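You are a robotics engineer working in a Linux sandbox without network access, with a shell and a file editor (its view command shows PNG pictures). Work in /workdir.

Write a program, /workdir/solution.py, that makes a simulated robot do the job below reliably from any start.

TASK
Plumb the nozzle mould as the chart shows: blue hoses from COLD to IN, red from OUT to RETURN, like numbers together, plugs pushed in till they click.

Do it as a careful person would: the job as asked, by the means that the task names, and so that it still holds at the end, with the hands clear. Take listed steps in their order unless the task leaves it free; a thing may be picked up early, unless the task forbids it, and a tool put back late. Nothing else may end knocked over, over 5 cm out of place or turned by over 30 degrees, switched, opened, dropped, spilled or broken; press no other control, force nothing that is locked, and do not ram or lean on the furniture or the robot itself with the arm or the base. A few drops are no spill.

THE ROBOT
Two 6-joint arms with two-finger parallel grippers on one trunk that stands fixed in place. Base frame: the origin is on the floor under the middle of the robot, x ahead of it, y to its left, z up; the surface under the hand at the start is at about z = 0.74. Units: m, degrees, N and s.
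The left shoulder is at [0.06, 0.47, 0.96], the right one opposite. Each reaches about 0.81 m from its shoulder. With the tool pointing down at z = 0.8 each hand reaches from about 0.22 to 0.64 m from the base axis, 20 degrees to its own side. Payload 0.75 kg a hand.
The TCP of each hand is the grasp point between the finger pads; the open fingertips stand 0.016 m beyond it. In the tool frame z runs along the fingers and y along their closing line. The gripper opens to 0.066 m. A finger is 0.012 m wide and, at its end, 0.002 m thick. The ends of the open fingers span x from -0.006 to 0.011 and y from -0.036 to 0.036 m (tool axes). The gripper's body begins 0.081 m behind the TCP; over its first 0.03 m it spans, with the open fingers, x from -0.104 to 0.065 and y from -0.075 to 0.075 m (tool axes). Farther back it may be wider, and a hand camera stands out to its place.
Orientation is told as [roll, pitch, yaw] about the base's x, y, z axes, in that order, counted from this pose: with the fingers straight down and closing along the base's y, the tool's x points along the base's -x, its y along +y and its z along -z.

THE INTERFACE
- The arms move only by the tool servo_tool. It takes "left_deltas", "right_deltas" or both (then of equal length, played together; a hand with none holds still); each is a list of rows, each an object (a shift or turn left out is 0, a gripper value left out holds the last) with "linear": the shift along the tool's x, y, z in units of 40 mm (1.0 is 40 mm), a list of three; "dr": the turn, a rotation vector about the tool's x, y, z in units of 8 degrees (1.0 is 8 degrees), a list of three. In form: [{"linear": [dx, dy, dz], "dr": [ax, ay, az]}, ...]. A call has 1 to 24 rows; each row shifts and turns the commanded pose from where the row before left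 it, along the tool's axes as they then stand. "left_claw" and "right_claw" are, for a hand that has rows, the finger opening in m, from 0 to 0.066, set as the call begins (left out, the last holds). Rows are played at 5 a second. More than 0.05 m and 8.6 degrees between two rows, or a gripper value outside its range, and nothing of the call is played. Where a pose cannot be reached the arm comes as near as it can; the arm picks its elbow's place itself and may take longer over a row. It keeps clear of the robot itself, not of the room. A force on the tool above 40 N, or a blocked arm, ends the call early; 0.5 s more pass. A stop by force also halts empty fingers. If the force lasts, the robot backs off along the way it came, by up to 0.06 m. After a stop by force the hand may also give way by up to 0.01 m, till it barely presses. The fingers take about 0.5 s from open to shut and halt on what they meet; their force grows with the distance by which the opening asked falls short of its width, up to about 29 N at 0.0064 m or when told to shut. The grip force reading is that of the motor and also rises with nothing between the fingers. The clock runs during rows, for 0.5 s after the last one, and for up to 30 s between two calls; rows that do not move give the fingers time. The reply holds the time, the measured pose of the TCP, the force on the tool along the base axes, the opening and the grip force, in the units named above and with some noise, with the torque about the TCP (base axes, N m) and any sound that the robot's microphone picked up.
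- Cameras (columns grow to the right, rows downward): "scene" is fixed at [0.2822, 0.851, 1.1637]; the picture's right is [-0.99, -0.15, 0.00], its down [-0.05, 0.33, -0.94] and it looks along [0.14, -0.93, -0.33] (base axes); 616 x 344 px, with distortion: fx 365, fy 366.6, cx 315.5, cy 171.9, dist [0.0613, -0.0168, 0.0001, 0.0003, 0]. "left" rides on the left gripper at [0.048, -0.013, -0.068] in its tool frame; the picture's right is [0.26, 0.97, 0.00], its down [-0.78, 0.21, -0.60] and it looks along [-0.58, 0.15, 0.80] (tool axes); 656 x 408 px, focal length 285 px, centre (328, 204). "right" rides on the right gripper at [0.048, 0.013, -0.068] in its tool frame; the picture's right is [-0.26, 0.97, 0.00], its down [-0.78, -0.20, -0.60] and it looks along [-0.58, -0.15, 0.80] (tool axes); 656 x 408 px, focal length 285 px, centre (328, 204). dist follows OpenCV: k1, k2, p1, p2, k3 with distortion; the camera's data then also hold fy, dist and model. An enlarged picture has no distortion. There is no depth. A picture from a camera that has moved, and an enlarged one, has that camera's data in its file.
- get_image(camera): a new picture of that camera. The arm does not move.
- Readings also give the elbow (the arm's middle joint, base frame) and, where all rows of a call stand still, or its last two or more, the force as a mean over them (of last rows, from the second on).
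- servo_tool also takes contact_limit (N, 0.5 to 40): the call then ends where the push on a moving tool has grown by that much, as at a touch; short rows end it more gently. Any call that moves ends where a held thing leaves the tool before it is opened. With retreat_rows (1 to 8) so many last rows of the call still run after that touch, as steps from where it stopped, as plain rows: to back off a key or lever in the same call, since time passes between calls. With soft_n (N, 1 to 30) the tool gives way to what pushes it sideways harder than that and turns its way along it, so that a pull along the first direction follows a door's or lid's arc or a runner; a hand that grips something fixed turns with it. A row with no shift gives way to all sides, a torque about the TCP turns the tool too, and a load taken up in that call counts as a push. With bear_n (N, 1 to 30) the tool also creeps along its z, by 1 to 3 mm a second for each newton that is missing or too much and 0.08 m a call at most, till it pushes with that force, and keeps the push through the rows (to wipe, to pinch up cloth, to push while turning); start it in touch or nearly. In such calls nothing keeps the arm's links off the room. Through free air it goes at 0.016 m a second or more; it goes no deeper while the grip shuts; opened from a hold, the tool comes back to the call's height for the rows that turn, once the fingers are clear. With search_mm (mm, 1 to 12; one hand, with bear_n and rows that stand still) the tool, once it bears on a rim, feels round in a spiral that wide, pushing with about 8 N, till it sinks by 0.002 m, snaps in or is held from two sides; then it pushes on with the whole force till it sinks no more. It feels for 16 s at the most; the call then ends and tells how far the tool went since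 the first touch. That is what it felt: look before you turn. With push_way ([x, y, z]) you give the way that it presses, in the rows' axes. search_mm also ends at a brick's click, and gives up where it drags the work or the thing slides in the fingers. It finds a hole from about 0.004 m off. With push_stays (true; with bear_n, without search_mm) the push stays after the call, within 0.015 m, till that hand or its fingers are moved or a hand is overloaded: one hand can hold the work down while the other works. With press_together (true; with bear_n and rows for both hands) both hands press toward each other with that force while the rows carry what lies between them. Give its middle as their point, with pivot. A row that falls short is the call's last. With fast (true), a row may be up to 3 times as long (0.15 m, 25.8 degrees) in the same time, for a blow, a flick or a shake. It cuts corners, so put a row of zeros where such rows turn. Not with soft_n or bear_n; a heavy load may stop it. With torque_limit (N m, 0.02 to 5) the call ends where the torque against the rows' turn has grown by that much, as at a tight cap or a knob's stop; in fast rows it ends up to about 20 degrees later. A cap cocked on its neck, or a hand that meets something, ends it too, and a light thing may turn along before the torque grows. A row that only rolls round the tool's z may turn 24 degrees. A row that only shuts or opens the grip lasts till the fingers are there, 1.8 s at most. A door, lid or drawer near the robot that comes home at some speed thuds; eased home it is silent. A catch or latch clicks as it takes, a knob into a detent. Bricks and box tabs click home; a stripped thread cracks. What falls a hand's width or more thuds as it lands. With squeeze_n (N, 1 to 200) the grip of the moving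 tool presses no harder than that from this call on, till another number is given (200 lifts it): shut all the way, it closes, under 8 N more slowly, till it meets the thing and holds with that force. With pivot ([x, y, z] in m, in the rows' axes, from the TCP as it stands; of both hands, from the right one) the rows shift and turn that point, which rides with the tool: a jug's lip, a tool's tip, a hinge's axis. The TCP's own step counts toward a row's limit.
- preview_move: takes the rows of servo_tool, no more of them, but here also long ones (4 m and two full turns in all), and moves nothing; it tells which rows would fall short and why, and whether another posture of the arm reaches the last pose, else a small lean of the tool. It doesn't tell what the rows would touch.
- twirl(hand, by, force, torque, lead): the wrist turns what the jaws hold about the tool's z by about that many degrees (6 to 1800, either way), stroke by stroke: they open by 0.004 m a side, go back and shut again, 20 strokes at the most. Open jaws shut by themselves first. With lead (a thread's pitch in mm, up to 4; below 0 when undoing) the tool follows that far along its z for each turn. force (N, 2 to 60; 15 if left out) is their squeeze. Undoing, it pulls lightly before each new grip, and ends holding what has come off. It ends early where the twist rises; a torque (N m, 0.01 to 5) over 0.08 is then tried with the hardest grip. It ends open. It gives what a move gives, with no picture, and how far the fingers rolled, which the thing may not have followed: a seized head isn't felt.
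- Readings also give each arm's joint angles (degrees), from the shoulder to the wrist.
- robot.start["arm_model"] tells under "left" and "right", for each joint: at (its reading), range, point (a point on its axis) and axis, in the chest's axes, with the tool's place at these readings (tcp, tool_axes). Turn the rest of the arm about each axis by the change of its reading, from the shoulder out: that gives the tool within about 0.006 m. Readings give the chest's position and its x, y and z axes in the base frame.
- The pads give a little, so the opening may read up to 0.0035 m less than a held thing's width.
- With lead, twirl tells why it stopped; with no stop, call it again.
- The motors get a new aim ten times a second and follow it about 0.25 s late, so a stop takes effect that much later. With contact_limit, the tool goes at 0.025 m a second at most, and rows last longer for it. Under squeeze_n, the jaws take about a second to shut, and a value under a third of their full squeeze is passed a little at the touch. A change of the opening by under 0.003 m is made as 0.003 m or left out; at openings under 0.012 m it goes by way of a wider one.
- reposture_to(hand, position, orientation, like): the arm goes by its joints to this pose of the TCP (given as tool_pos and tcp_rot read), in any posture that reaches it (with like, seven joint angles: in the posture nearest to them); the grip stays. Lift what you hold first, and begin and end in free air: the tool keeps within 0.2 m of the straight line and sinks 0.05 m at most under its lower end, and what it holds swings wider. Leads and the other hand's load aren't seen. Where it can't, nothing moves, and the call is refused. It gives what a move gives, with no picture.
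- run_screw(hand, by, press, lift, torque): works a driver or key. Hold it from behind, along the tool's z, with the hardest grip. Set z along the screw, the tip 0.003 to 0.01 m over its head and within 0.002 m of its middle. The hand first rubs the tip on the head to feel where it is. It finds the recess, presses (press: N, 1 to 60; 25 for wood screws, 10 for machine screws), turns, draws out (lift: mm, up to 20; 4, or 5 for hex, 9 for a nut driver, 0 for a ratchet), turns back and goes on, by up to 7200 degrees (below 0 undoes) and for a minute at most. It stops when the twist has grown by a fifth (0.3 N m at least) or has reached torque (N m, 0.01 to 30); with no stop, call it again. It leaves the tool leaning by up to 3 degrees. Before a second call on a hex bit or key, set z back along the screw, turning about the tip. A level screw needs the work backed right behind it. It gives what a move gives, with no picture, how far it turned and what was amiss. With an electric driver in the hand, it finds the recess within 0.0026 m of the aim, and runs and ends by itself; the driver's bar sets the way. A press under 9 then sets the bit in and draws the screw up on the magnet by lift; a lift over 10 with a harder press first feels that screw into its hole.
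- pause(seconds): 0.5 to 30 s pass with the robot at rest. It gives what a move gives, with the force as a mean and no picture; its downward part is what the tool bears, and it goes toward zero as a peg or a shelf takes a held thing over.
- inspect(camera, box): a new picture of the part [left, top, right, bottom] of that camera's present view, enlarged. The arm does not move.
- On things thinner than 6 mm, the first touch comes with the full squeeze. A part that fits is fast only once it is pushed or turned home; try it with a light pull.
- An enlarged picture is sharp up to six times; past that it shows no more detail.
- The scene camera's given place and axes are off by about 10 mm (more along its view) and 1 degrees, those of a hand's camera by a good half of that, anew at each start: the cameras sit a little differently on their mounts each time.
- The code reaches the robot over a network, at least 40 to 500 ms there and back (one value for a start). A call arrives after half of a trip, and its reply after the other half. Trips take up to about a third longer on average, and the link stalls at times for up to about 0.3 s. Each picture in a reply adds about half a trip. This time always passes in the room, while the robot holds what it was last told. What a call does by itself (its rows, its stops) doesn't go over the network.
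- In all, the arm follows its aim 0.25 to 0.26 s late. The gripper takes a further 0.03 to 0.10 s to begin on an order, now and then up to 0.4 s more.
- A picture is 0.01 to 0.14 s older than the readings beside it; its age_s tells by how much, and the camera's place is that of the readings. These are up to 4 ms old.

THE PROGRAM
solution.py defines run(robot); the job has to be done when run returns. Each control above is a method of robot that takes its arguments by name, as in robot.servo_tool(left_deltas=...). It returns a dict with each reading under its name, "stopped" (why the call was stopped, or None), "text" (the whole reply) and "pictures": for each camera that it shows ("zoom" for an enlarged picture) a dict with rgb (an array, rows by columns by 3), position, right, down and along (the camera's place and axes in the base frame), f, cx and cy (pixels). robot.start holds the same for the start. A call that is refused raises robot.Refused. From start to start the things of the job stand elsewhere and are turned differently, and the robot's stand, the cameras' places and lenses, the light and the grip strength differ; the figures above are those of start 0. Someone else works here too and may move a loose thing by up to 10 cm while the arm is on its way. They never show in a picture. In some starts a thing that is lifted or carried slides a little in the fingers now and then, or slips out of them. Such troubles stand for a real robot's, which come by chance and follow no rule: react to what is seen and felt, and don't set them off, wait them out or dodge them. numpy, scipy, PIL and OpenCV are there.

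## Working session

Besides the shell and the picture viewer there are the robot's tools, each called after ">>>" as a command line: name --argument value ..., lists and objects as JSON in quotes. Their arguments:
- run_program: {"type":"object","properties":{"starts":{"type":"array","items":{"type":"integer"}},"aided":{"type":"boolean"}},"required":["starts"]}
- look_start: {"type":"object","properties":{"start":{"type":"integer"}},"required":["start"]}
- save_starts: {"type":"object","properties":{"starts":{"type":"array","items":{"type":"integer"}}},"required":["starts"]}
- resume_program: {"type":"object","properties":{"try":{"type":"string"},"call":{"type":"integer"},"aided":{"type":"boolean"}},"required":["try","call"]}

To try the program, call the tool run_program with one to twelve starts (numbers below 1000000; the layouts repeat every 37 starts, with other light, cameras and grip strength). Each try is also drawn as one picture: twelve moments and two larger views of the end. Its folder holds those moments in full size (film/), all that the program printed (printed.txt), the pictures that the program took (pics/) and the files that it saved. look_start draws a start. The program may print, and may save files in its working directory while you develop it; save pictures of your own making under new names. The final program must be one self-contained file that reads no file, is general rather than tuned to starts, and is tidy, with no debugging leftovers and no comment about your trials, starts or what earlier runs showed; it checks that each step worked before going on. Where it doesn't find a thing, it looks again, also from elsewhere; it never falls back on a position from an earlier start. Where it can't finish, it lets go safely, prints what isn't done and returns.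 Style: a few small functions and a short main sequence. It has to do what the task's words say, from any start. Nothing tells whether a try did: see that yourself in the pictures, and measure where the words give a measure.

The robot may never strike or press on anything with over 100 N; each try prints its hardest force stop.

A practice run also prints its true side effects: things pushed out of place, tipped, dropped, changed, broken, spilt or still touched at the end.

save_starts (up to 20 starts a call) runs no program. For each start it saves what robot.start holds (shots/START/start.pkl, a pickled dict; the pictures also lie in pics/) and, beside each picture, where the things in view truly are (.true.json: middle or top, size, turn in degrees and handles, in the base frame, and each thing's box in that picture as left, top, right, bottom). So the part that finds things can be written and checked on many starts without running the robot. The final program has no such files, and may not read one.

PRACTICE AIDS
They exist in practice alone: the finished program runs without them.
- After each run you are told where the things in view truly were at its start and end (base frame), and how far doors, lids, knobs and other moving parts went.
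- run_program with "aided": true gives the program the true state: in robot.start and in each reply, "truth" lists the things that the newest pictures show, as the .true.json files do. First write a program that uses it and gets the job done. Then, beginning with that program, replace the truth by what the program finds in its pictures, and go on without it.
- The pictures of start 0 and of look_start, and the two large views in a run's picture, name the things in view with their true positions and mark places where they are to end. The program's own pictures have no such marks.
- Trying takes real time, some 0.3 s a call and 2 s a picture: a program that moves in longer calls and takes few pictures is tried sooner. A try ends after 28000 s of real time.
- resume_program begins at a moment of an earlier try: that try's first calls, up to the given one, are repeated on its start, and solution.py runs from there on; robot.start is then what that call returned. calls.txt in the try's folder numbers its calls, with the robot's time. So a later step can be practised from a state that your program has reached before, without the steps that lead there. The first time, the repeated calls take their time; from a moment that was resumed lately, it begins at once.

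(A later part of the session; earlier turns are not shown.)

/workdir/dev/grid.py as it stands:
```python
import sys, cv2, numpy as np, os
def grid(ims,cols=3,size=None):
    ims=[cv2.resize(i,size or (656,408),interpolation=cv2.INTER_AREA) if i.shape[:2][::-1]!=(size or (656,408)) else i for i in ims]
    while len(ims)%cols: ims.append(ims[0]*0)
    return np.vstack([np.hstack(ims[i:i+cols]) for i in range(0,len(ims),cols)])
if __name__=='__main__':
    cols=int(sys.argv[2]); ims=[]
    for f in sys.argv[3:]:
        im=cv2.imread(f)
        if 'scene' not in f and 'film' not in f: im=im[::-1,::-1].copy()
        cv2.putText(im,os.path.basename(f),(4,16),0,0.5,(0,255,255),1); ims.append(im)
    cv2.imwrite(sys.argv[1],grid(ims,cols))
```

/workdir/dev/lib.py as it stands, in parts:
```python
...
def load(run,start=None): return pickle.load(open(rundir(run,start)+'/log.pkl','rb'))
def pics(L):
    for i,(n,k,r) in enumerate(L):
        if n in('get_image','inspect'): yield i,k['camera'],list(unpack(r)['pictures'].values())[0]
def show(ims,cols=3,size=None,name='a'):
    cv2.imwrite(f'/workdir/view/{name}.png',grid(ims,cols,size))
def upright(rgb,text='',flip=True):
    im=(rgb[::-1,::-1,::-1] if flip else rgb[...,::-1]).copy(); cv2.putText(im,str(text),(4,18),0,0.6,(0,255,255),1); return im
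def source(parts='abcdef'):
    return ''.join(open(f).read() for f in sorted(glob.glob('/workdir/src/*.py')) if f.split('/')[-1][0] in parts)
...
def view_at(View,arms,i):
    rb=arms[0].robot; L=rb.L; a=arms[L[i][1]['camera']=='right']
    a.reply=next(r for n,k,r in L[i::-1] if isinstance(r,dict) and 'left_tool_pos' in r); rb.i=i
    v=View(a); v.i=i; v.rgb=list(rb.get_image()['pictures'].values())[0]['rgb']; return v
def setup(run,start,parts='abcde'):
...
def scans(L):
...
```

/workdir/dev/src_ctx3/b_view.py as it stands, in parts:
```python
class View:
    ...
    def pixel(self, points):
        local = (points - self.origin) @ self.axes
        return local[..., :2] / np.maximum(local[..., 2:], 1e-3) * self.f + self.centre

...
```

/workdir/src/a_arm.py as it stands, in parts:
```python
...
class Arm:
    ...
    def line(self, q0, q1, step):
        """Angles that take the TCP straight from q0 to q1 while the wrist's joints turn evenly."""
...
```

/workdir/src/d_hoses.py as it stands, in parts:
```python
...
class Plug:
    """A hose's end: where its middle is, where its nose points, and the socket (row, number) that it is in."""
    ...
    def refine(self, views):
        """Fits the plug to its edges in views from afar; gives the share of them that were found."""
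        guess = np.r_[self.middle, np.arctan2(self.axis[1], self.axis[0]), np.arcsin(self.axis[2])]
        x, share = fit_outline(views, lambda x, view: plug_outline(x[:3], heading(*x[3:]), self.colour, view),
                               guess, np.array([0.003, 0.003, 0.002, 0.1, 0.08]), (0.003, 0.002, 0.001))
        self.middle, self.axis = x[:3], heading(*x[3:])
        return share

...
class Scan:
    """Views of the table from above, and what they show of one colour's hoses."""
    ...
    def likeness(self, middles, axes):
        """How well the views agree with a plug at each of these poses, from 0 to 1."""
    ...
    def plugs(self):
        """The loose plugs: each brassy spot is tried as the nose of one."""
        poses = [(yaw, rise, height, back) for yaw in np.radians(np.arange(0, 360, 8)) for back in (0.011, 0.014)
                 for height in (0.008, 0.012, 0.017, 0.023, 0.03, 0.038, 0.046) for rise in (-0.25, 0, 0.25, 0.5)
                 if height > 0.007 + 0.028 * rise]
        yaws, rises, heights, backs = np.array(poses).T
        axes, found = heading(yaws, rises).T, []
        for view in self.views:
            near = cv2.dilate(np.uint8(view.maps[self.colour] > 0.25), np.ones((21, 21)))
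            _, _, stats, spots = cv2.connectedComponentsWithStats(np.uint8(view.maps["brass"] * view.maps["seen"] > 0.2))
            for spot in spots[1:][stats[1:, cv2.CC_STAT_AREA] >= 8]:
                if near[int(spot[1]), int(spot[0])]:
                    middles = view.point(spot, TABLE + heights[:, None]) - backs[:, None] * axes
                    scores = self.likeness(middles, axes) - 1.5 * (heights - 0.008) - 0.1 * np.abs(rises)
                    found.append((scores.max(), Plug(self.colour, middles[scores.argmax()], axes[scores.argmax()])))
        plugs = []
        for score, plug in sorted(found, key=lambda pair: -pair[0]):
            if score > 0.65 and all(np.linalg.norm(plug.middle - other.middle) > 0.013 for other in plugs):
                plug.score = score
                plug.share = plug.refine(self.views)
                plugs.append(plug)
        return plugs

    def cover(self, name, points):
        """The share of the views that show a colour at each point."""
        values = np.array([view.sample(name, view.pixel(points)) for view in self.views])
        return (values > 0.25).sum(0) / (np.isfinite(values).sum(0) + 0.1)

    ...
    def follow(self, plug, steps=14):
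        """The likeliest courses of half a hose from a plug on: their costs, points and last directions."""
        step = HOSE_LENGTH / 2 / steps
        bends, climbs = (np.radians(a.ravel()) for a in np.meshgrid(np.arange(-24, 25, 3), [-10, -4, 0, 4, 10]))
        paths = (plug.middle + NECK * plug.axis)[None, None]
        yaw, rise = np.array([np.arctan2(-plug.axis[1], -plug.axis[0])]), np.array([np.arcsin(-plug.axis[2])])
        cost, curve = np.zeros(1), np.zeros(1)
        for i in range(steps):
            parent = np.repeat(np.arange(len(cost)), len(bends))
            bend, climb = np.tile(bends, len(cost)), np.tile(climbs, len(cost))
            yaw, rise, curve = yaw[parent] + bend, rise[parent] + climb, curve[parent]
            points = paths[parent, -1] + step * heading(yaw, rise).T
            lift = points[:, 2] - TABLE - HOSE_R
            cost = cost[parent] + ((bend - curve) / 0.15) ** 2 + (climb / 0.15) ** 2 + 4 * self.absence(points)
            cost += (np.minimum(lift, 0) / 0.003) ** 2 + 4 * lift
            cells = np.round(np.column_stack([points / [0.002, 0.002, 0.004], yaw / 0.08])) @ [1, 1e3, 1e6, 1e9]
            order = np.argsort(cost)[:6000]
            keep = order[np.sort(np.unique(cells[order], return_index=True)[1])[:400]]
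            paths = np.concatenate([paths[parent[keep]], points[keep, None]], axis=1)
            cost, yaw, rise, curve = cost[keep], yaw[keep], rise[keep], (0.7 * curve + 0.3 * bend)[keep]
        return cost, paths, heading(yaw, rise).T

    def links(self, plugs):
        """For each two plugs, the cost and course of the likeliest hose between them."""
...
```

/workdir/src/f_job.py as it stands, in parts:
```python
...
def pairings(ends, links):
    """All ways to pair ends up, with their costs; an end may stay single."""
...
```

```bash
cd /workdir/dev; cat > t14.py <<'E'
"show scan views of run/start at the scan note index, with found plugs, best courses and true plugs"
from lib import *
run,start=sys.argv[1:3]; ns,L,arms,st=setup(run,start,'abcdef'); globals().update(ns); ims=[]
use=[int(a) for a in sys.argv[3].split(',')]
for want in map(int,sys.argv[4:]):
    i,idx=min(scans(L),key=lambda s:abs(s[0]-want)); idx=idx[-5:]; col=L[i][2][0]
    V=[view_at(View,arms,j) for j in idx]; sc=Scan(V,col,st); P=sc.plugs()
    P+=[Plug(col,m,a,s) for m,a,s in L[i+1][2] if s]
    K=sc.links(P); R=sorted(pairings(list(range(len(P))),K),key=lambda p:p[0])
    print(i,col,[(round(c),p) for c,p in R[:2]])
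    for p in P: print('   ',(p.middle*1e3).round(),p.axis.round(2),p.socket or (round(p.score,2),round(p.share,2)))
    T={tuple(t['centre']) for j in idx for t in L[j][2].get('truth') or [] if t['name']==col+' hose plug'}; print('   true',sorted(T))
    for v in [V[u] for u in use]:
        im=v.rgb.copy()
        for k,c in zip(R[0][1],((255,255,0),(0,255,0),(255,0,255),(0,255,255))): cv2.polylines(im,[np.int32(v.pixel(K[k][1])*16)],False,c,1,cv2.LINE_AA,4)
        for p in P: cv2.circle(im,tuple(np.int32(v.pixel(p.middle)).tolist()),3,(255,255,255),-1)
        ims.append(upright(im,f'{start} {i}'))
show(ims,len(use))
E
python3 t14.py 27 7 0,1,2 70 470
```

```text
70 blue [(79, [(0, 4), (2, 3)]), (189, [(0, 4)])]
    [437.  43. 747.] [ 0.77 -0.64  0.02] (np.float64(0.97), np.float64(1.0))
    [364. -91. 745.] [ 0.78 -0.62  0.02] (np.float64(0.96), np.float64(1.0))
    [468. -35. 749.] [ 0.83 -0.55  0.01] (np.float64(0.91), np.float64(0.99))
    [418. 312. 748.] [0.65 0.76 0.  ] (np.float64(0.91), np.float64(1.0))
    [423. 393. 748.] [ 0.73  0.68 -0.  ] (np.float64(0.88), np.float64(1.0))
   true [(0.345, 0.259, 0.748), (0.366, -0.092, 0.748), (0.422, 0.312, 0.748), (0.429, 0.392, 0.748), (0.44, 0.042, 0.748), (0.472, -0.036, 0.748)]
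474 red [(34, [(0, 3), (1, 5), (2, 4)]), (141, [(0, 3), (2, 4)])]
    [ 286. -168.  747.] [0.71 0.7  0.01] (np.float64(0.97), np.float64(1.0))
    [ 461. -441.  746.] [ 0.74 -0.67  0.01] (np.float64(0.97), np.float64(1.0))
    [ 370. -513.  745.] [ 0.78 -0.63  0.02] (np.float64(0.97), np.float64(1.0))
    [ 311. -519.  746.] [ 0.79 -0.6   0.05] (np.float64(0.96), np.float64(1.0))
    [ 357. -162.  747.] [0.73 0.68 0.01] (np.float64(0.96), np.float64(1.0))
    [456. -89. 748.] [0.75 0.66 0.01] (np.float64(0.87), np.float64(0.99))
   true [(0.289, -0.169, 0.748), (0.312, -0.519, 0.748), (0.36, -0.163, 0.748), (0.371, -0.514, 0.748), (0.46, -0.09, 0.748)]
```

View /workdir/view/a.png

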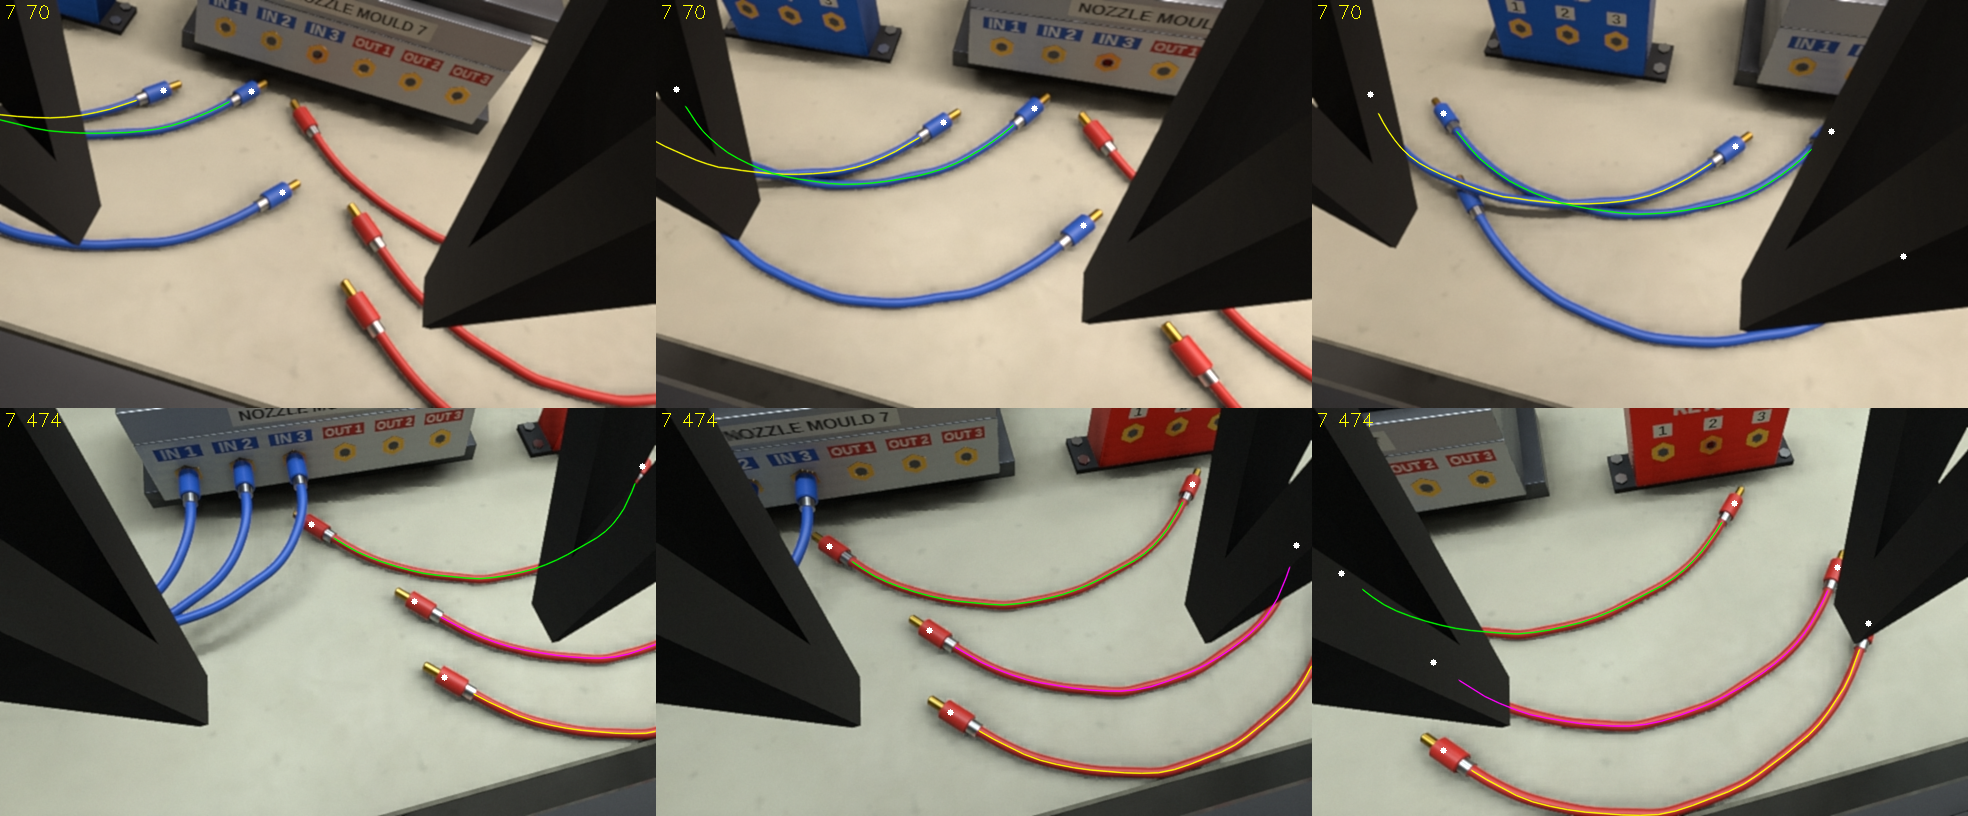

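```bash
cd /workdir/dev; f() { sed -n "/^$2 /,/^$3 /p" ../runs/027_start$1/notes.txt | sed 's/  */ /g' | cut -c1-100; }; f 7 476 543 | grep -v "scan"; echo; f 13 223 280 | grep -v scan; f 13 365 414 | grep -v -E "glide|scan"; python3 - <<'E'
from lib import *
ims=[]
for s,lo,hi in ((7,476,495),(13,223,245),(13,259,275),(13,365,402)):
    L=load(27,s)
    ims+=[upright(p['rgb'],f'{s} {i}') for i,c,p in pics(L) if lo<i<hi][:3]
show(ims,4,(492,306))
E
```

```text
476 MOVE 0 [ 0.456 -0.089 0.748] (2, 2)
478 hold 24 right 25 -14 0
482 hover 0.96 [ 0.2 1.1 -0.9] [456.3 -88.4 747.2]
484 glide [10.4 -0.2 14.4] [ 1. 0.9 0.5 0.3 -0.1 -0.4]
486 glide [8.6 0. 9.2] [ 1.6 1.5 1.2 0.5 -0.2 -0.4]
488 glide [-16. -2.2 -20.1] [ 0.4 -0. 0. 0.3 -0.3 -0.1]
490 down [-12.9 2.3 0.2]
492 grip 9.299999999999999 33.0 [-11.1 -12.7 22.9]
493 DONE None
510 MOVE 0 [ 0.454 -0.074 0.747] (2, 2)
512 hold 26 right 25 -14 0
516 hover 0.8 [-0.1 1. -0.4] [453.8 -72.8 747. ]
518 glide [12.9 -1.2 14.6] [1.2 0.7 0.5 0.3 0.2 0.4]
520 glide [-0.1 -1.8 -2.5] [ 1.2 0.5 0.3 1.1 0.2 -0.9]
522 glide [-4.8 0.2 -4.4] [ 0.8 0.2 0.2 0.3 -0.3 -0.6]
524 down [-0.8 2.3 8.4]
526 grip 7.2 29.8 [ 0.2 0.4 28.7]
527 DONE None

223 MOVE 1 [ 0.352 -0.008 0.753] (1, 2)
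225 hold 34 right 20 0 0
230 hover 0.73 [ 1.5 0.7 -3.2] [353. -7.2 749.4]
232 glide [ 4.6 -1. 3.8] [ 0.5 0. -0.8 0.4 0.5 -0.2]
234 glide [ 1.4 -0.8 0.9] [ 0.7 -0.1 -0.5 0.4 0.1 0. ]
236 glide [-1.3 0.9 -1.3] [ 0.6 -0.4 -0. 0.3 -0.1 0.1]
238 down [ 5.1 -0. 7.4]
240 grip 13.700000000000001 29.6 [-4.6 -4.3 19.7]
242 DONE None
259 MOVE 1 [ 0.361 -0.015 0.748] (1, 2)
261 hold 29 right 20 0 0
266 hover 0.94 [-1.1 -1.2 -0.2] [359.8 -16.7 747.6]
268 glide [ 1.6 -0.3 0.8] [ 0.3 -0.6 -0.3 -0.2 -0.1 0.2]
270 glide [0.7 0.5 1.6] [ 0.5 -0.5 -0.1 -0.5 -0.2 0.3]
272 glide [0.4 0.1 1.1] [ 0.4 -0.3 -0.3 -0.3 -0. 0. ]
274 down [0.1 0.2 1.1]
276 grip 14.8 28.6 [-8.6 -0.2 14. ]
280 look 1.0 [ 0.5 -0.1 -0.8] [-2. -1.4 -6.7]
365 MOVE 1 [0.385 0.019 0.749] (1, 2)
367 hold 30 right 35 14 0
372 hover 0.98 [-0.8 -1. -0.3] [384.3 17.9 748.6]
376 down [ 4.9 -1.3 5.2]
378 grip 14.4 29.3 [-0.9 -1.9 18.5]
382 look 0.85 [-3.8 1. 1.9] [-3.5 0.9 -5.5]
383 socket 0.78 [-0.1 0.2 -0.1]
387 enter [ 0. 1.8 -1.1]
389 push 5 0 [ 0.5 1.6 -0.9] [-0.6 -0.1] [-7.7, -2.4, 4.8] 
391 push 9 0 [ 0.8 1.2 -0.6] [-0.2 -0.1] [-16.3, -10.4, 4.6] 
395 look 0.86 [-0.4 -0.7 -0.5] [-1.5 -1. -2.8]
396 socket 0.83 [-0. -0.3 -0.3]
398 DONE None
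```

View /workdir/view/a.png

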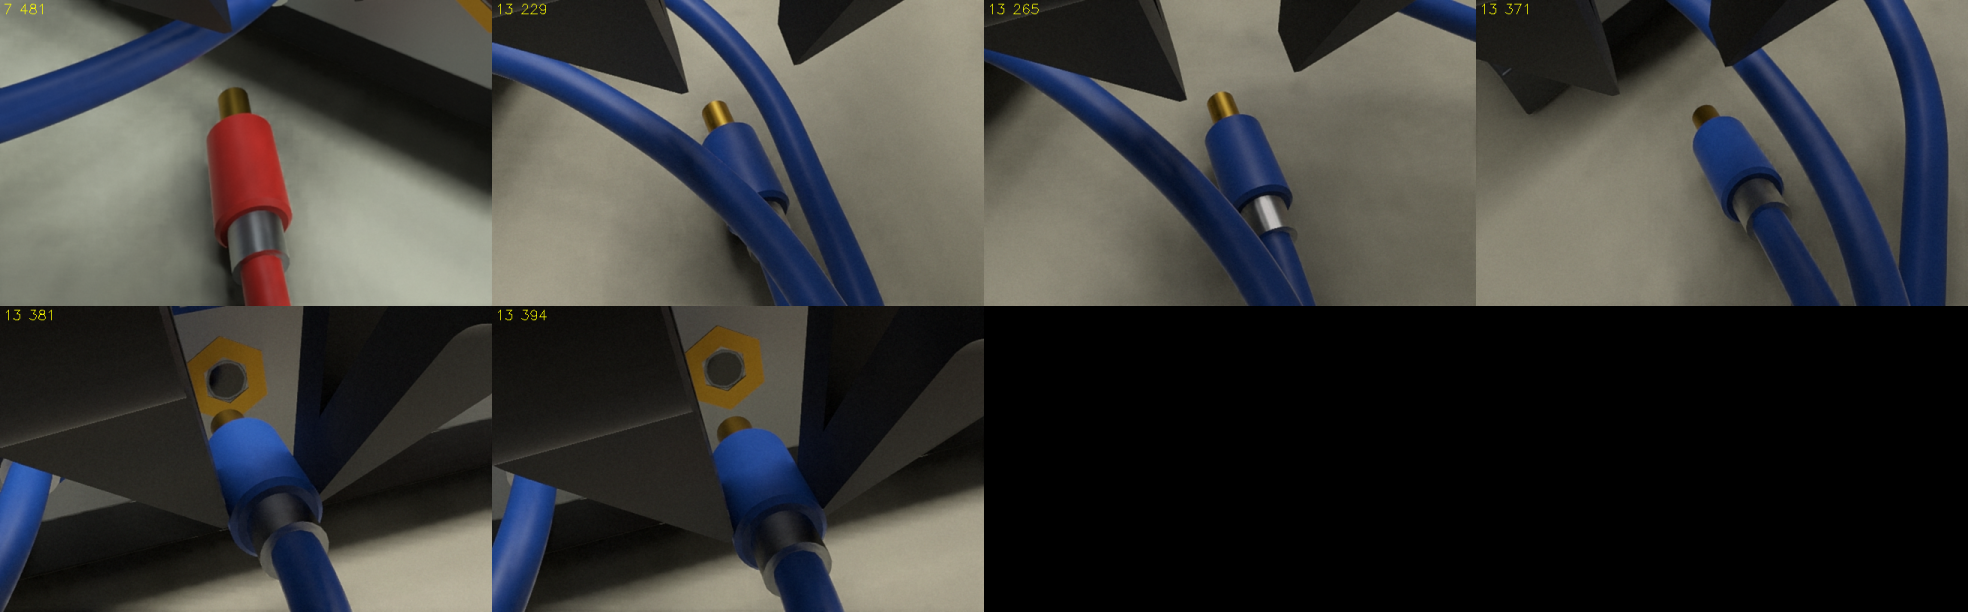

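```bash
cd /workdir/dev; cat > t15.py <<'E'
"cache scans: plugs, links, for all scans of runs"
from lib import *
import multiprocessing as mp
def job(rs):
    run,start=rs; ns,L,arms,st=setup(run,start,'abcdef'); out=[]
    for i,idx in scans(L):
        idx=idx[-5:]; col=L[i][2][0]
        V=[view_at(ns['View'],arms,j) for j in idx]; sc=ns['Scan'](V,col,st)
        P=[ns['Plug'](col,m,a,s) for m,a,s in L[i+1][2]]
        K=sc.links(P); R=sorted(ns['pairings'](list(range(len(P))),K),key=lambda p:p[0])
        out.append(dict(run=run,start=start,i=i,col=col,P=L[i+1][2],K=K,R=R[:3],rows=st.rows))
    return out
if __name__=='__main__':
    D=sum(mp.Pool(2).map(job,[(27,s) for s in (3,6,7,8,13)]),[]); pickle.dump(D,open('scans27.pkl','wb'))
E
OMP_NUM_THREADS=1 python3 t15.py; python3 - <<'E'
from lib import *
D=pickle.load(open('scans27.pkl','rb'))
im=np.full((700,1100,3),255,np.uint8); px=lambda y,x:(int(300+y*1600),int(40-x*1600))
for d in D:
    side=1 if d['col']=='blue' else -1
    for i,j in d['R'][0][1]:
        if d['P'][j][2] and not d['P'][i][2]:
            c=d['K'][i,j][1][::-1]; o=d['P'][j][0]+[0.005,0,0]; c=c-o
            cv2.polylines(im,[np.int32([px(side*p[1],p[0]) for p in c])],False,(200,100,0) if side>0 else (0,0,200),1)
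            cv2.circle(im,px(side*(d['P'][i][0]-o)[1],(d['P'][i][0]-o)[0]),4,(0,150,0),-1)
            cv2.polylines(im,[np.int32([(300+k*20,600-p[2]*1600) for k,p in enumerate(c)])],False,(0,0,0),1)
for y in np.arange(-0.1,0.5,0.05): cv2.line(im,px(y,0),px(y,-0.3),(200,200,200)); cv2.putText(im,f'{y:.2f}',px(y,0.005),0,0.4,(0,0,0))
for x in np.arange(-0.3,0.01,0.05): cv2.line(im,px(-0.1,x),px(0.45,x),(200,200,200)); cv2.putText(im,f'{x:.2f}',px(-0.14,x),0,0.4,(0,0,0))
cv2.imwrite('../view/a.png',im)
E
```

```text
(no output)
```

View /workdir/view/a.png

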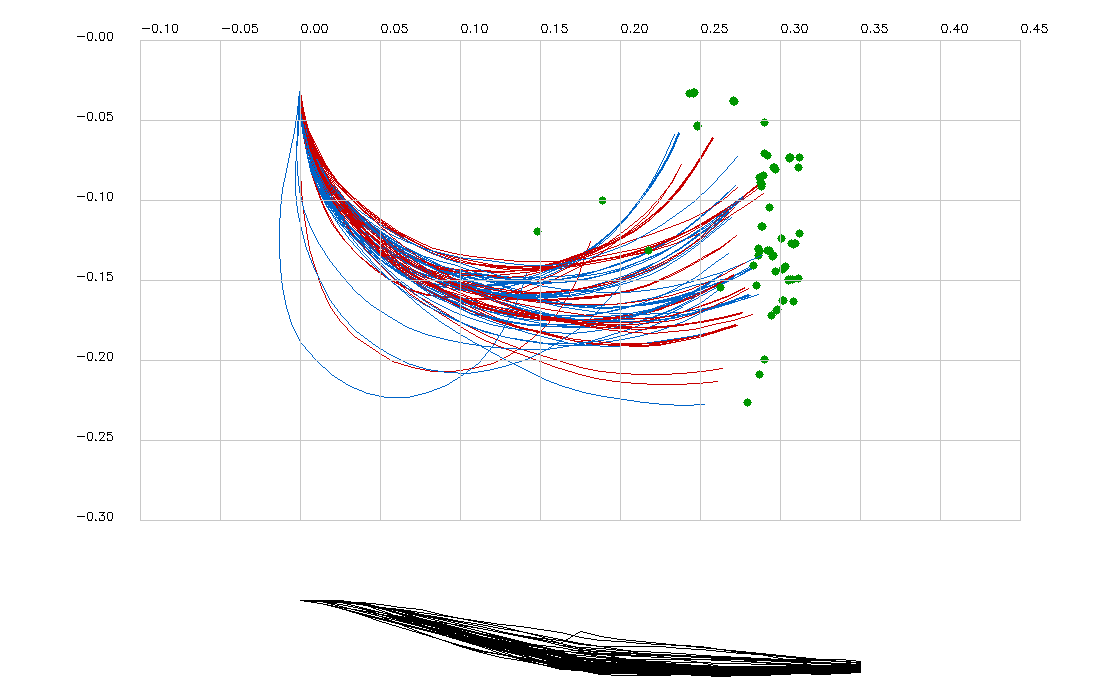

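```bash
cd /workdir/dev; cat >> lib.py <<'E'
def true_hoses(L,idx,col):
    "hose centre -> set of its plugs' centres, from the truth beside the pictures idx"
    H={}
    for j in idx:
        cur=None
        for t in L[j][2].get('truth') or []:
            if t['name']==col+' hose':
                cur=next((k for k in H if np.linalg.norm(np.subtract(k,t['centre']))<0.004),tuple(t['centre'])); H.setdefault(cur,[])
            elif t['name']==col+' hose plug' and cur is not None:
                if all(np.linalg.norm(np.subtract(c,t['centre']))>0.004 for c in H[cur]): H[cur].append(t['centre'])
            elif 'plug' not in t['name']: cur=None
    return list(H.values())
def owner(H,m):
    d=[(np.linalg.norm(np.subtract(c,m)),h) for h,cs in enumerate(H) for c in cs]
    return min(d)[1] if d and min(d)[0]<0.016 else None
E
python3 - <<'E'
from lib import *
D=pickle.load(open('scans27.pkl','rb')); Ls={}
for d in D:
    L=Ls.setdefault(d['start'],None) or load(27,d['start']); Ls={d['start']:L}
    idx=dict(scans(L))[d['i']][-5:]; H=true_hoses(L,idx,d['col']); own=[owner(H,m) for m,a,s in d['P']]
    R=d['R']; bad=[(i,j,round(d['K'][i,j][0])) for i,j in R[0][1] if own[i]!=own[j]]
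    m=R[1][0]-R[0][0] if len(R)>1 else 999
    if bad or m<30 or None in own: print(d['start'],d['i'],d['col'],own,'margin',round(m),[round(d['K'][k][0]) for k in R[0][1]],'BAD' if bad else '',bad or '')
E
python3 t14.py 27 8 1,2,3 136 612 | grep -v "^   "
```

```text
3 254 blue [0, 2, 1, None, None, 0, 2, 1] margin 23 [17, 16, 14]  
3 435 red [1, 2, None, 0, 1, 0] margin 101 [13, 19, 12] BAD [(1, 2, 19)]
3 466 red [2, None, 1, 0, 1, 0] margin 103 [17, 13, 12] BAD [(0, 1, 17)]
3 529 red [2, None, 0, 1, 0, 1] margin 102 [18, 12, 17] BAD [(0, 1, 18)]
3 619 red [0, 0, None, 1, 1, 2] margin 99 [14, 21, 18] BAD [(2, 5, 21)]
3 683 red [0, 1, None, 1, 2, 0] margin 100 [20, 18, 20] BAD [(2, 4, 20)]
3 741 red [None, 1, 1, 2] margin 100 [20, 18] BAD [(0, 3, 20)]
6 465 red [0, 1, None, None, 0, 1] margin 108 [9, 12, 12]  
6 532 red [1, 0, None, None, 0, 1] margin 105 [15, 9, 11]  
6 590 red [1, 0, None, 0, 1, None] margin 105 [14, 9, 15]  
6 651 red [0, 1, None, 1, None, 0] margin 104 [14, 15, 16]  
6 713 red [1, None, 1, None] margin 105 [14, 15]  
7 194 blue [1, 2, 1, 2, 0] margin 54 [20, 66] BAD [(2, 4, 66)]
7 355 blue [2, 0, None, 2, 0] margin 102 [18, 14]  
7 474 red [0, None, 1, 0, 1, 2] margin 107 [10, 13, 11] BAD [(1, 5, 13)]
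7 508 red [0, 1, None, 0, 1, 2] margin 108 [9, 12, 11] BAD [(2, 5, 11)]
7 543 red [None, 0, 1, 0, 1] margin 109 [10, 11]  
7 601 red [None, 0, 0, 1, 1] margin 101 [10, 19]  
7 680 red [0, None, 1, 1, 0] margin 54 [15, 17]  
7 734 red [1, None, 1] margin 101 [19]  
7 790 red [None] margin 999 []  
8 136 blue [0, 1, 2, 2, 1, 0] margin 6 [13, 8, 11]  
8 196 blue [0, 2, 1, 1, 0, 2] margin 7 [13, 18, 10]  
8 443 red [1, None, 0, 1, None, 0] margin 7 [8, 10, 11]  
8 514 red [1, 0, None, 1, None, 0] margin 9 [10, 13, 10]  
8 550 red [None, 1, 0, 1, None, 0] margin 16 [10, 11, 14]  
8 612 red [None, 1, 0, None, 0, 1] margin 9 [9, 14, 14]  
8 668 red [None, 0, None, 0] margin 11 [11, 13]  
8 724 red [None, None] margin 109 [11]  
8 782 red [None, None] margin 106 [14]  
13 526 red [None, 1, 0, None, 1, 0] margin 110 [8, 10, 10]  
13 586 red [1, None, 1, None, 0, 0] margin 104 [11, 11, 16]  
13 640 red [1, None, 0, None, 0, 1] margin 104 [16, 12, 14]  
13 707 red [None, 0, 1, 0, 1, None] margin 104 [13, 14, 16]  
136 blue [(32, [(0, 5), (1, 4), (2, 3)]), (38, [(0, 1), (2, 3), (4, 5)])]
612 red [(36, [(0, 3), (1, 5), (2, 4)]), (45, [(0, 4), (1, 5), (2, 3)])]
```

View /workdir/view/a.png

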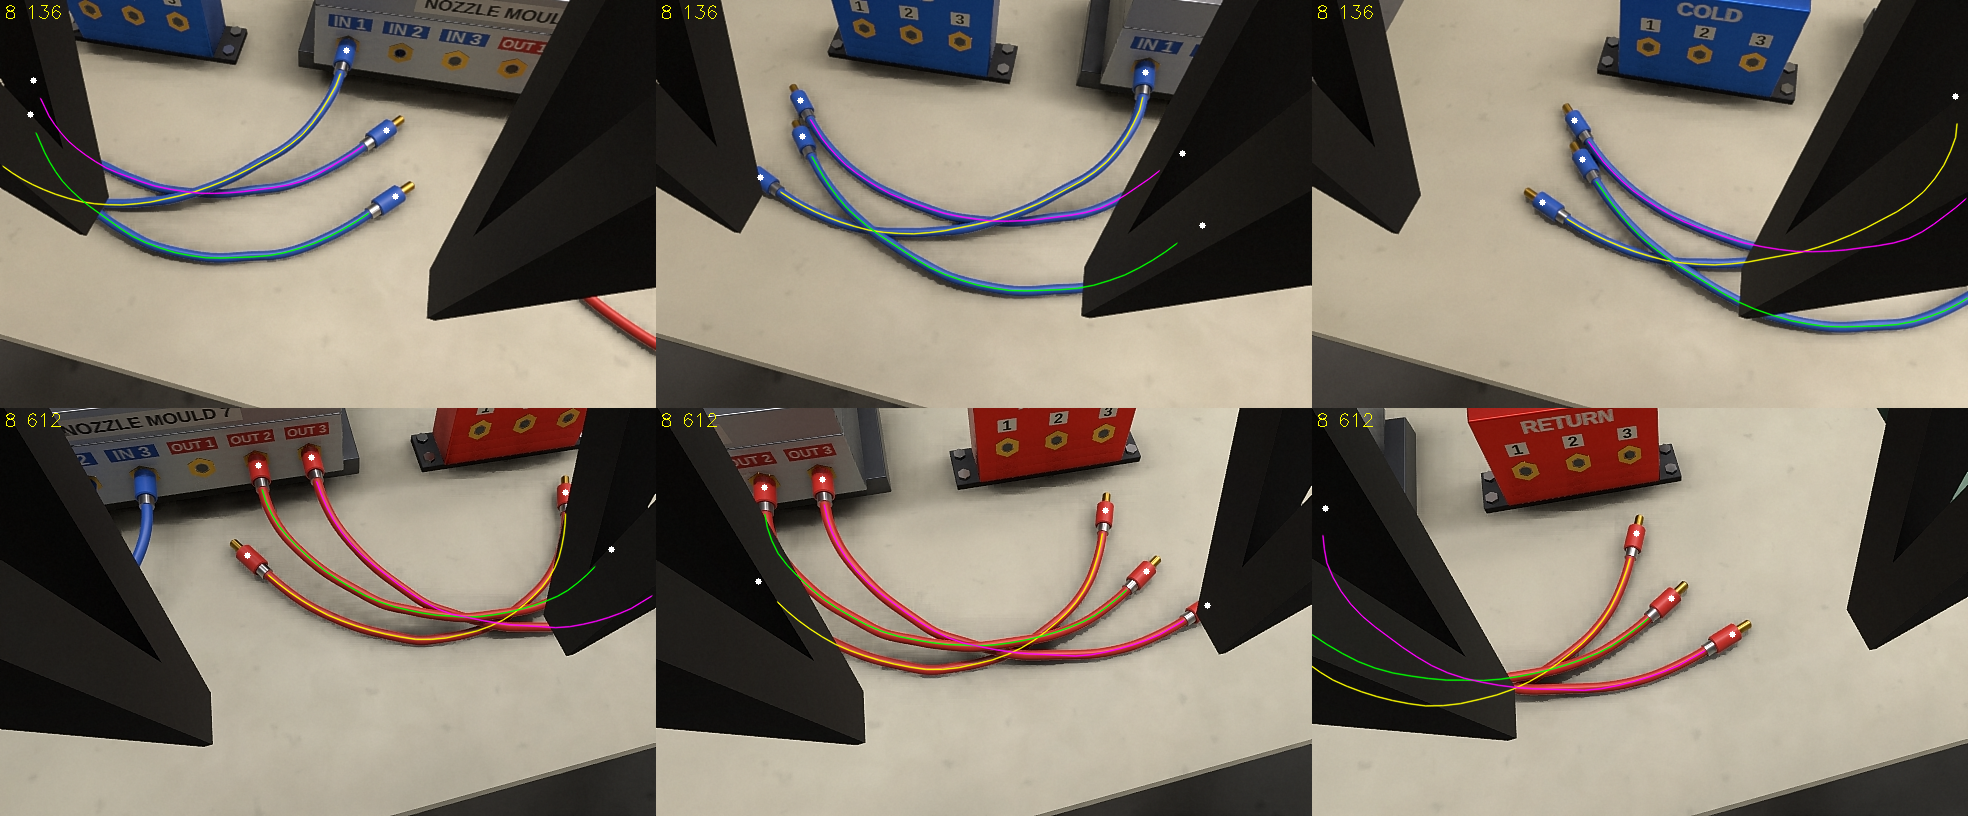

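```bash
cd /workdir/dev; cat > t16.py <<'E'
"cache light-weight scans for tuning the tracer"
from lib import *
import multiprocessing as mp
def job(rs):
    run,start=rs; ns,L,arms,st=setup(run,start,'abcdef'); out=[]
    for i,idx in scans(L):
        idx=idx[-5:]; col=L[i][2][0]; P=L[i+1][2]
        if len(P)<4: continue
        V=[view_at(ns['View'],arms,j) for j in idx]; sc=ns['Scan'](V,col,st)
        H=true_hoses(L,idx,col); own=[owner(H,m) for m,a,s in P]
        out.append(dict(run=run,start=start,i=i,col=col,P=P,own=own,V=[dict(origin=v.origin,axes=v.axes,f=v.f,centre=v.centre,maps={'depth':v.maps['depth'].astype(np.float16)}) for v in V]))
    return out
if __name__=='__main__':
    run=int(sys.argv[1]); D=sum(mp.Pool(2).map(job,[(run,int(s)) for s in sys.argv[2:]]),[]); pickle.dump(D,open(f'light{run}.pkl','wb'))
E
OMP_NUM_THREADS=1 python3 t16.py 27 3 6 7 8 13
cat > t17.py <<'E'
from lib import *
import multiprocessing as mp
def allpair(ends,K,single):
    if not ends: yield 0.0,[]; return
    f,rest=ends[0],ends[1:]
    for c,p in allpair(rest,K,single): yield c+single,p
    for o in rest:
        for c,p in allpair([e for e in rest if e!=o],K,single): yield c+K[f,o][0],[(f,o)]+p
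D=sum((pickle.load(open(f,'rb')) for f in sorted(glob.glob('light*.pkl'))),[])
def one(args):
    k,subs=args; d=D[k]; src=source('abcd')
    for a,b in subs: assert a in src,a; src=src.replace(a,b)
    ns={}; exec(src,ns); sc=object.__new__(ns['Scan']); sc.views=[]
    for v in d['V']:
        w=object.__new__(ns['View']); w.__dict__.update(v); w.maps={'depth':np.float32(v['maps']['depth'])}; sc.views.append(w)
    P=[ns['Plug'](d['col'],m,a,s) for m,a,s in d['P']]; K=sc.links(P); own=d['own']
    R=sorted(allpair(list(range(len(P))),K,1000),key=lambda p:p[0])
    true=[K[i,j][0] for i,j in K if own[i]==own[j]]
    right=[c for c,p in R if all(own[i]==own[j] for i,j in p)]; wrong=[c for c,p in R if not all(own[i]==own[j] for i,j in p)]
    return true, wrong[0]-right[0], min(K[i,j][0] for i,j in K if own[i]!=own[j])
def test(subs,sel=None,label=''):
    sel=sel or range(len(D)); t0=time.time()
    with mp.Pool(2) as pool: out=pool.map(one,[(k,subs) for k in sel])
    true=np.concatenate([o[0] for o in out]); m=np.array([o[1] for o in out]); o=np.argsort(m)[:10]
    print(label,'true',np.percentile(true,[10,50,90,100]).round(),'margins',[(f"{D[sel[k]]['start']}/{D[sel[k]]['i']}",round(m[k])) for k in o],round(time.time()-t0),'s',flush=True)
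    return m
if __name__=='__main__':
    m=test([],label='base'); sel=list(np.argsort(m)[:14]); pickle.dump(sel,open('sel.pkl','wb'))
    W='4 * self.absence'; C='((bend - curve) / 0.15)'
    for w,c in (12,0.15),(12,0.08),(4,0.08),(25,0.08):
        test([(W,f'{w} * self.absence'),(C,f'((bend - curve) / {c})')],sel,f'{w} {c}')
E
OMP_NUM_THREADS=1 python3 t17.py
```

```text
base true [  9.  13.  18. 978.] margins [('7/508', -1989), ('7/474', -1987), ('3/466', -1983), ('3/529', -1982), ('3/435', -1981), ('3/741', -1980), ('3/683', -1980), ('3/619', -1979), ('7/194', -912), ('3/254', -6)] 32 s
12 0.15 true [  20.   25.   35. 1041.] margins [('7/508', -1973), ('7/474', -1971), ('3/466', -1964), ('3/529', -1964), ('3/435', -1963), ('3/741', -1962), ('3/683', -1961), ('3/619', -1960), ('7/194', -947), ('3/254', -5)] 9 s
12 0.08 true [  25.   32.   44. 1015.] margins [('7/508', -1966), ('7/474', -1964), ('3/466', -1958), ('3/529', -1954), ('3/619', -1954), ('3/435', -1953), ('3/683', -1953), ('3/741', -1953), ('7/194', -914), ('3/254', 7)] 11 s
4 0.08 true [ 14.  19.  26. 960.] margins [('7/508', -1984), ('7/474', -1982), ('3/466', -1975), ('3/683', -1972), ('3/619', -1972), ('3/741', -1972), ('3/435', -1971), ('3/529', -1970), ('7/194', -888), ('3/254', 1)] 11 s
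25 0.08 true [  42.   50.   70. 1071.] margins [('7/508', -1944), ('7/474', -1940), ('3/529', -1934), ('3/466', -1933), ('3/741', -1930), ('3/435', -1925), ('3/683', -1921), ('3/619', -1920), ('7/194', -936), ('3/254', -6)] 12 s
```

```bash
cd /workdir/dev; python3 - <<'E'
s=open('t17.py').read()
s=s.replace("def one(args):","""for d in D:
    own=d['own']
    if own.count(None)==1:
        odd=[h for h in set(own)-{None} if own.count(h)==1]
        if len(odd)==1: own[own.index(None)]=odd[0]
D=[d for d in D if len(d['P'])<=6 and all(d['own'].count(h)<=2 for h in d['own'])]
def one(args):""")
s=s.replace("right=[c for c,p in R if all(own[i]==own[j] for i,j in p)]; wrong=[c for c,p in R if not all(own[i]==own[j] for i,j in p)]","right=[c for c,p in R if all(own[i]==own[j] for i,j in p)]; wrong=[c for c,p in R if not all(own[i]==own[j] for i,j in p)]")
open('t17.py','w').write(s)
E
OMP_NUM_THREADS=1 python3 t17.py; python3 t14.py 27 3 2,3,4 254; python3 t14.py 27 7 2,3,4 194 >/tmp/o; cat /tmp/o
```

```text
base true [  9.  13.  18. 978.] margins [('7/194', -912), ('8/136', 6), ('8/196', 7), ('8/443', 7), ('8/612', 9), ('8/514', 9), ('8/668', 11), ('8/550', 16), ('7/680', 54), ('13/146', 64)] 34 s
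12 0.15 true [  19.   22.   29. 1041.] margins [('7/194', -947), ('8/196', 7), ('8/443', 9), ('8/612', 10), ('8/136', 10), ('8/514', 13), ('8/668', 14), ('8/550', 18), ('7/680', 52), ('13/146', 70)] 10 s
12 0.08 true [  25.   28.   36. 1015.] margins [('7/194', -914), ('8/612', 14), ('8/136', 20), ('8/196', 22), ('8/668', 22), ('8/443', 22), ('8/550', 33), ('8/514', 52), ('7/680', 66), ('13/146', 71)] 10 s
4 0.08 true [ 14.  17.  23. 960.] margins [('7/194', -888), ('8/443', 11), ('8/612', 12), ('8/136', 13), ('8/196', 15), ('8/668', 16), ('8/550', 23), ('8/514', 56), ('13/146', 64), ('7/680', 116)] 10 s
25 0.08 true [  40.   45.   55. 1071.] margins [('7/194', -936), ('8/612', 14), ('8/196', 25), ('8/136', 25), ('8/443', 27), ('8/668', 27), ('8/514', 28), ('8/550', 51), ('7/680', 63), ('13/146', 79)] 11 s
254 blue [(166, [(0, 5), (1, 6), (2, 7)]), (189, [(0, 4), (1, 6), (2, 7)])]
    [427. 365. 749.] [0.49 0.87 0.01] (np.float64(0.96), np.float64(1.0))
    [484. 302. 749.] [0.74 0.67 0.  ] (np.float64(0.95), np.float64(1.0))
    [406. 278. 749.] [ 0.38  0.92 -0.1 ] (np.float64(0.92), np.float64(0.94))
    [460.  -8. 757.] [ 0.11 -0.99 -0.07] (np.float64(0.71), np.float64(0.51))
    [470.  -8. 747.] [-0.11 -0.99 -0.03] (np.float64(0.68), np.float64(0.49))
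    [550.  56. 790.] [1.   0.01 0.  ] (1, 0)
    [550.  11. 790.] [1.   0.01 0.  ] (1, 1)
    [550. -34. 790.] [1.   0.01 0.  ] (1, 2)
   true [(0.405, 0.276, 0.748), (0.427, 0.362, 0.748), (0.483, 0.299, 0.748), (0.544, 0.053, 0.79), (0.545, -0.038, 0.79), (0.545, 0.008, 0.79)]
194 blue [(146, [(1, 3), (2, 4)]), (200, [(1, 3)])]
    [364. -91. 745.] [ 0.78 -0.63  0.01] (np.float64(0.96), np.float64(0.99))
    [405. 293. 748.] [0.68 0.73 0.  ] (np.float64(0.92), np.float64(1.0))
    [352. 256. 747.] [ 0.13  0.99 -0.1 ] (np.float64(0.91), np.float64(0.82))
    [491.   4. 789.] [ 1. -0.  0.] (1, 0)
    [491. -41. 789.] [ 1. -0.  0.] (1, 1)
   true [(0.345, 0.259, 0.748), (0.362, 0.255, 0.749), (0.366, -0.092, 0.748), (0.409, 0.292, 0.748), (0.495, -0.042, 0.79), (0.495, 0.003, 0.79)]
```

View /workdir/view/a.png

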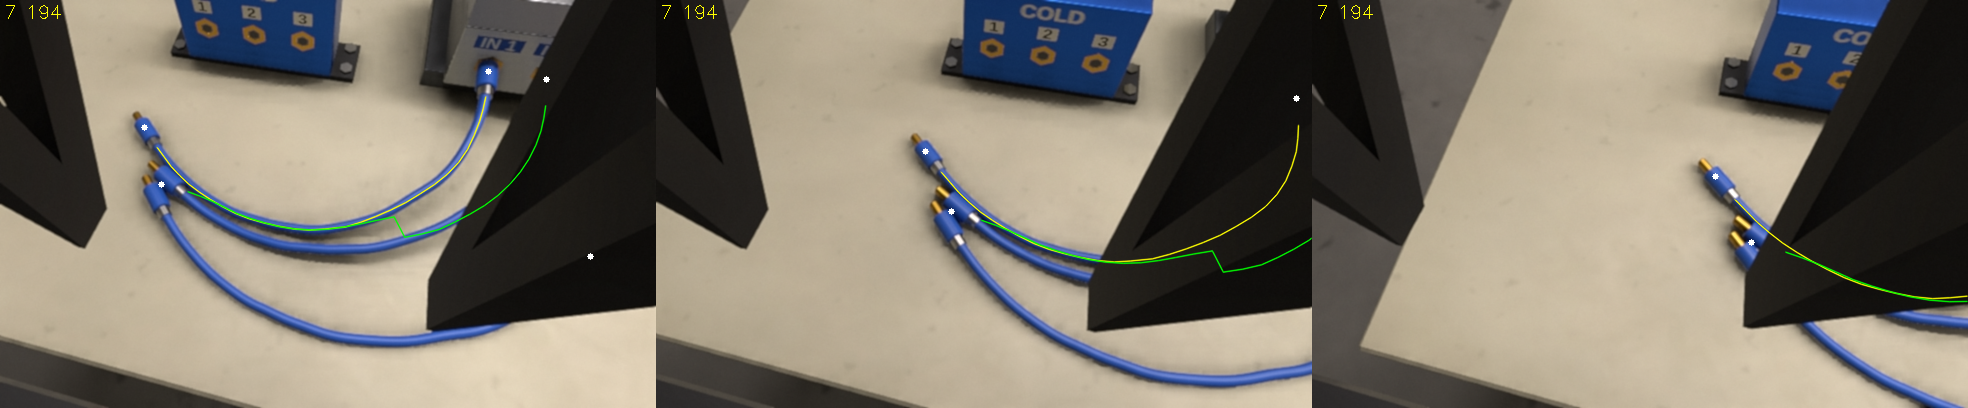

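```bash
cd /workdir; python3 - <<'E'
s=open('src/d_hoses.py').read()
a=s.index('                    found.append((scores.max(), Plug('); b=s.index('    def cover(')
s=s[:a]+'''                    found += [(scores[k], middles[k], axes[k]) for k in np.argsort(-scores)[:20] if scores[k] > 0.7]
        tried, fitted, plugs = [], [], []
        for score, middle, axis in sorted(found, key=lambda guess: -guess[0]):
            if all(np.linalg.norm(np.r_[middle, axis / 60] - other) > 0.008 for other in tried):
                tried.append(np.r_[middle, axis / 60])
                plug = Plug(self.colour, middle, axis)
                share = plug.refine(self.views)
                plug.share, plug.score = share, self.likeness(plug.middle[None], plug.axis[None])[0]
                fitted.append((share + plug.score, plug))
        for score, plug in sorted(fitted, key=lambda pair: -pair[0]):
            if score > 1.4 and all(np.linalg.norm(plug.middle - other.middle) > 0.013 for other in plugs):
                plugs.append(plug)
        self.tried = len(tried)
        return plugs

'''+s[b:]
open('src/d_hoses.py','w').write(s)
E
cd dev; cat > t18.py <<'E'
"plug detection against the truth"
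from lib import *
import multiprocessing as mp
def job(rs):
    run,start,only=rs; ns,L,arms,st=setup(run,start,'abcdef'); out=[]; good=[]; T0=0; n=0; tr=0
    for i,idx in scans(L):
        if only and i not in only: continue
        idx=idx[-5:]; col=L[i][2][0]
        V=[view_at(ns['View'],arms,j) for j in idx]; t0=time.time(); sc=ns['Scan'](V,col,st); P=sc.plugs(); T0+=time.time()-t0; n+=1; tr+=sc.tried
        T=[c for h in true_hoses(L,idx,col) for c in h if c[2]<0.785]
        for c in T:
            e=min([np.linalg.norm(p.middle-c) for p in P]+[1])
            if e>0.009: out.append(f'{start}/{i} miss {c} {e:.3f}')
        for p in P:
            e=min([np.linalg.norm(p.middle-c) for c in T]+[1])
            if e>0.009 and (col=='blue' or p.score+p.share<1.75): out.append(f'{start}/{i} extra {(p.middle*1e3).round()} {p.score:.2f} {p.share:.2f}')
            elif p.score+p.share<1.7: out.append(f'{start}/{i} weak {(p.middle*1e3).round()} {p.score:.2f} {p.share:.2f}')
    return out+[f'{start}: {T0/n:.1f}s {tr/n:.0f} tried']
if __name__=='__main__':
    run=int(sys.argv[1]); jobs=[(run,int(a.split('/')[0]),[int(x) for x in a.split('/')[1:]]) for a in sys.argv[2:]]
    for o in mp.Pool(2).map(job,jobs,1): print('\n'.join(o))
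E
OMP_NUM_THREADS=1 python3 t18.py 27 3 6 7 8 13
```

```text
3/72 extra [488.  26. 760.] 0.83 0.90
3/132 extra [487.  26. 760.] 0.80 0.89
3/466 extra [451. -31. 761.] 0.87 0.69
3/466 extra [ 473. -348.  751.] 0.76 0.69
3/529 extra [447. -31. 767.] 0.89 0.79
3: 5.0s 12 tried
6/72 extra [352. -28. 763.] 0.88 0.92
6/72 extra [503. -55. 765.] 0.91 0.88
6/146 extra [352. -28. 762.] 0.87 0.82
6/146 weak [447.  90. 748.] 0.73 0.93
6/210 extra [352. -27. 764.] 0.88 0.88
6: 4.6s 11 tried
7/70 miss [0.345, 0.259, 0.748] 0.090
7/70 extra [357. -90. 756.] 0.95 0.92
7/70 extra [455. -35. 764.] 0.80 0.82
7/130 miss [0.345, 0.259, 0.748] 0.068
7/194 extra [357. -90. 756.] 0.94 0.88
7/508 extra [446. -75. 760.] 0.81 0.79
7/543 miss [0.492, -0.105, 0.748] 0.146
7/601 miss [0.492, -0.105, 0.748] 0.215
7/680 miss [0.492, -0.105, 0.748] 0.335
7/680 extra [ 293. -458.  759.] 0.79 0.89
7/734 miss [0.492, -0.105, 0.748] 0.334
7/790 miss [0.492, -0.105, 0.748] 0.334
7: 4.4s 10 tried
8/72 extra [488.   7. 764.] 0.95 0.96
8/72 extra [428.  -9. 761.] 0.96 0.93
8/136 extra [489.   7. 762.] 0.96 0.92
8/136 extra [425.  -9. 764.] 0.96 0.90
8/196 extra [422.  -9. 771.] 0.95 0.82
8/724 extra [ 496. -410.  748.] 0.79 0.92
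8: 5.2s 12 tried
13/221 weak [352.  -8. 753.] 0.77 0.92
13/363 miss [0.388, 0.018, 0.749] 0.252
13/414 miss [0.392, 0.009, 0.749] 0.246
13/476 weak [393.   5. 748.] 0.74 0.94
13/512 miss [0.395, 0.004, 0.749] 0.271
13/526 extra [248. -84. 789.] 0.83 0.92
13/878 miss [0.395, 0.004, 0.749] 0.271
13: 3.8s 10 tried
```

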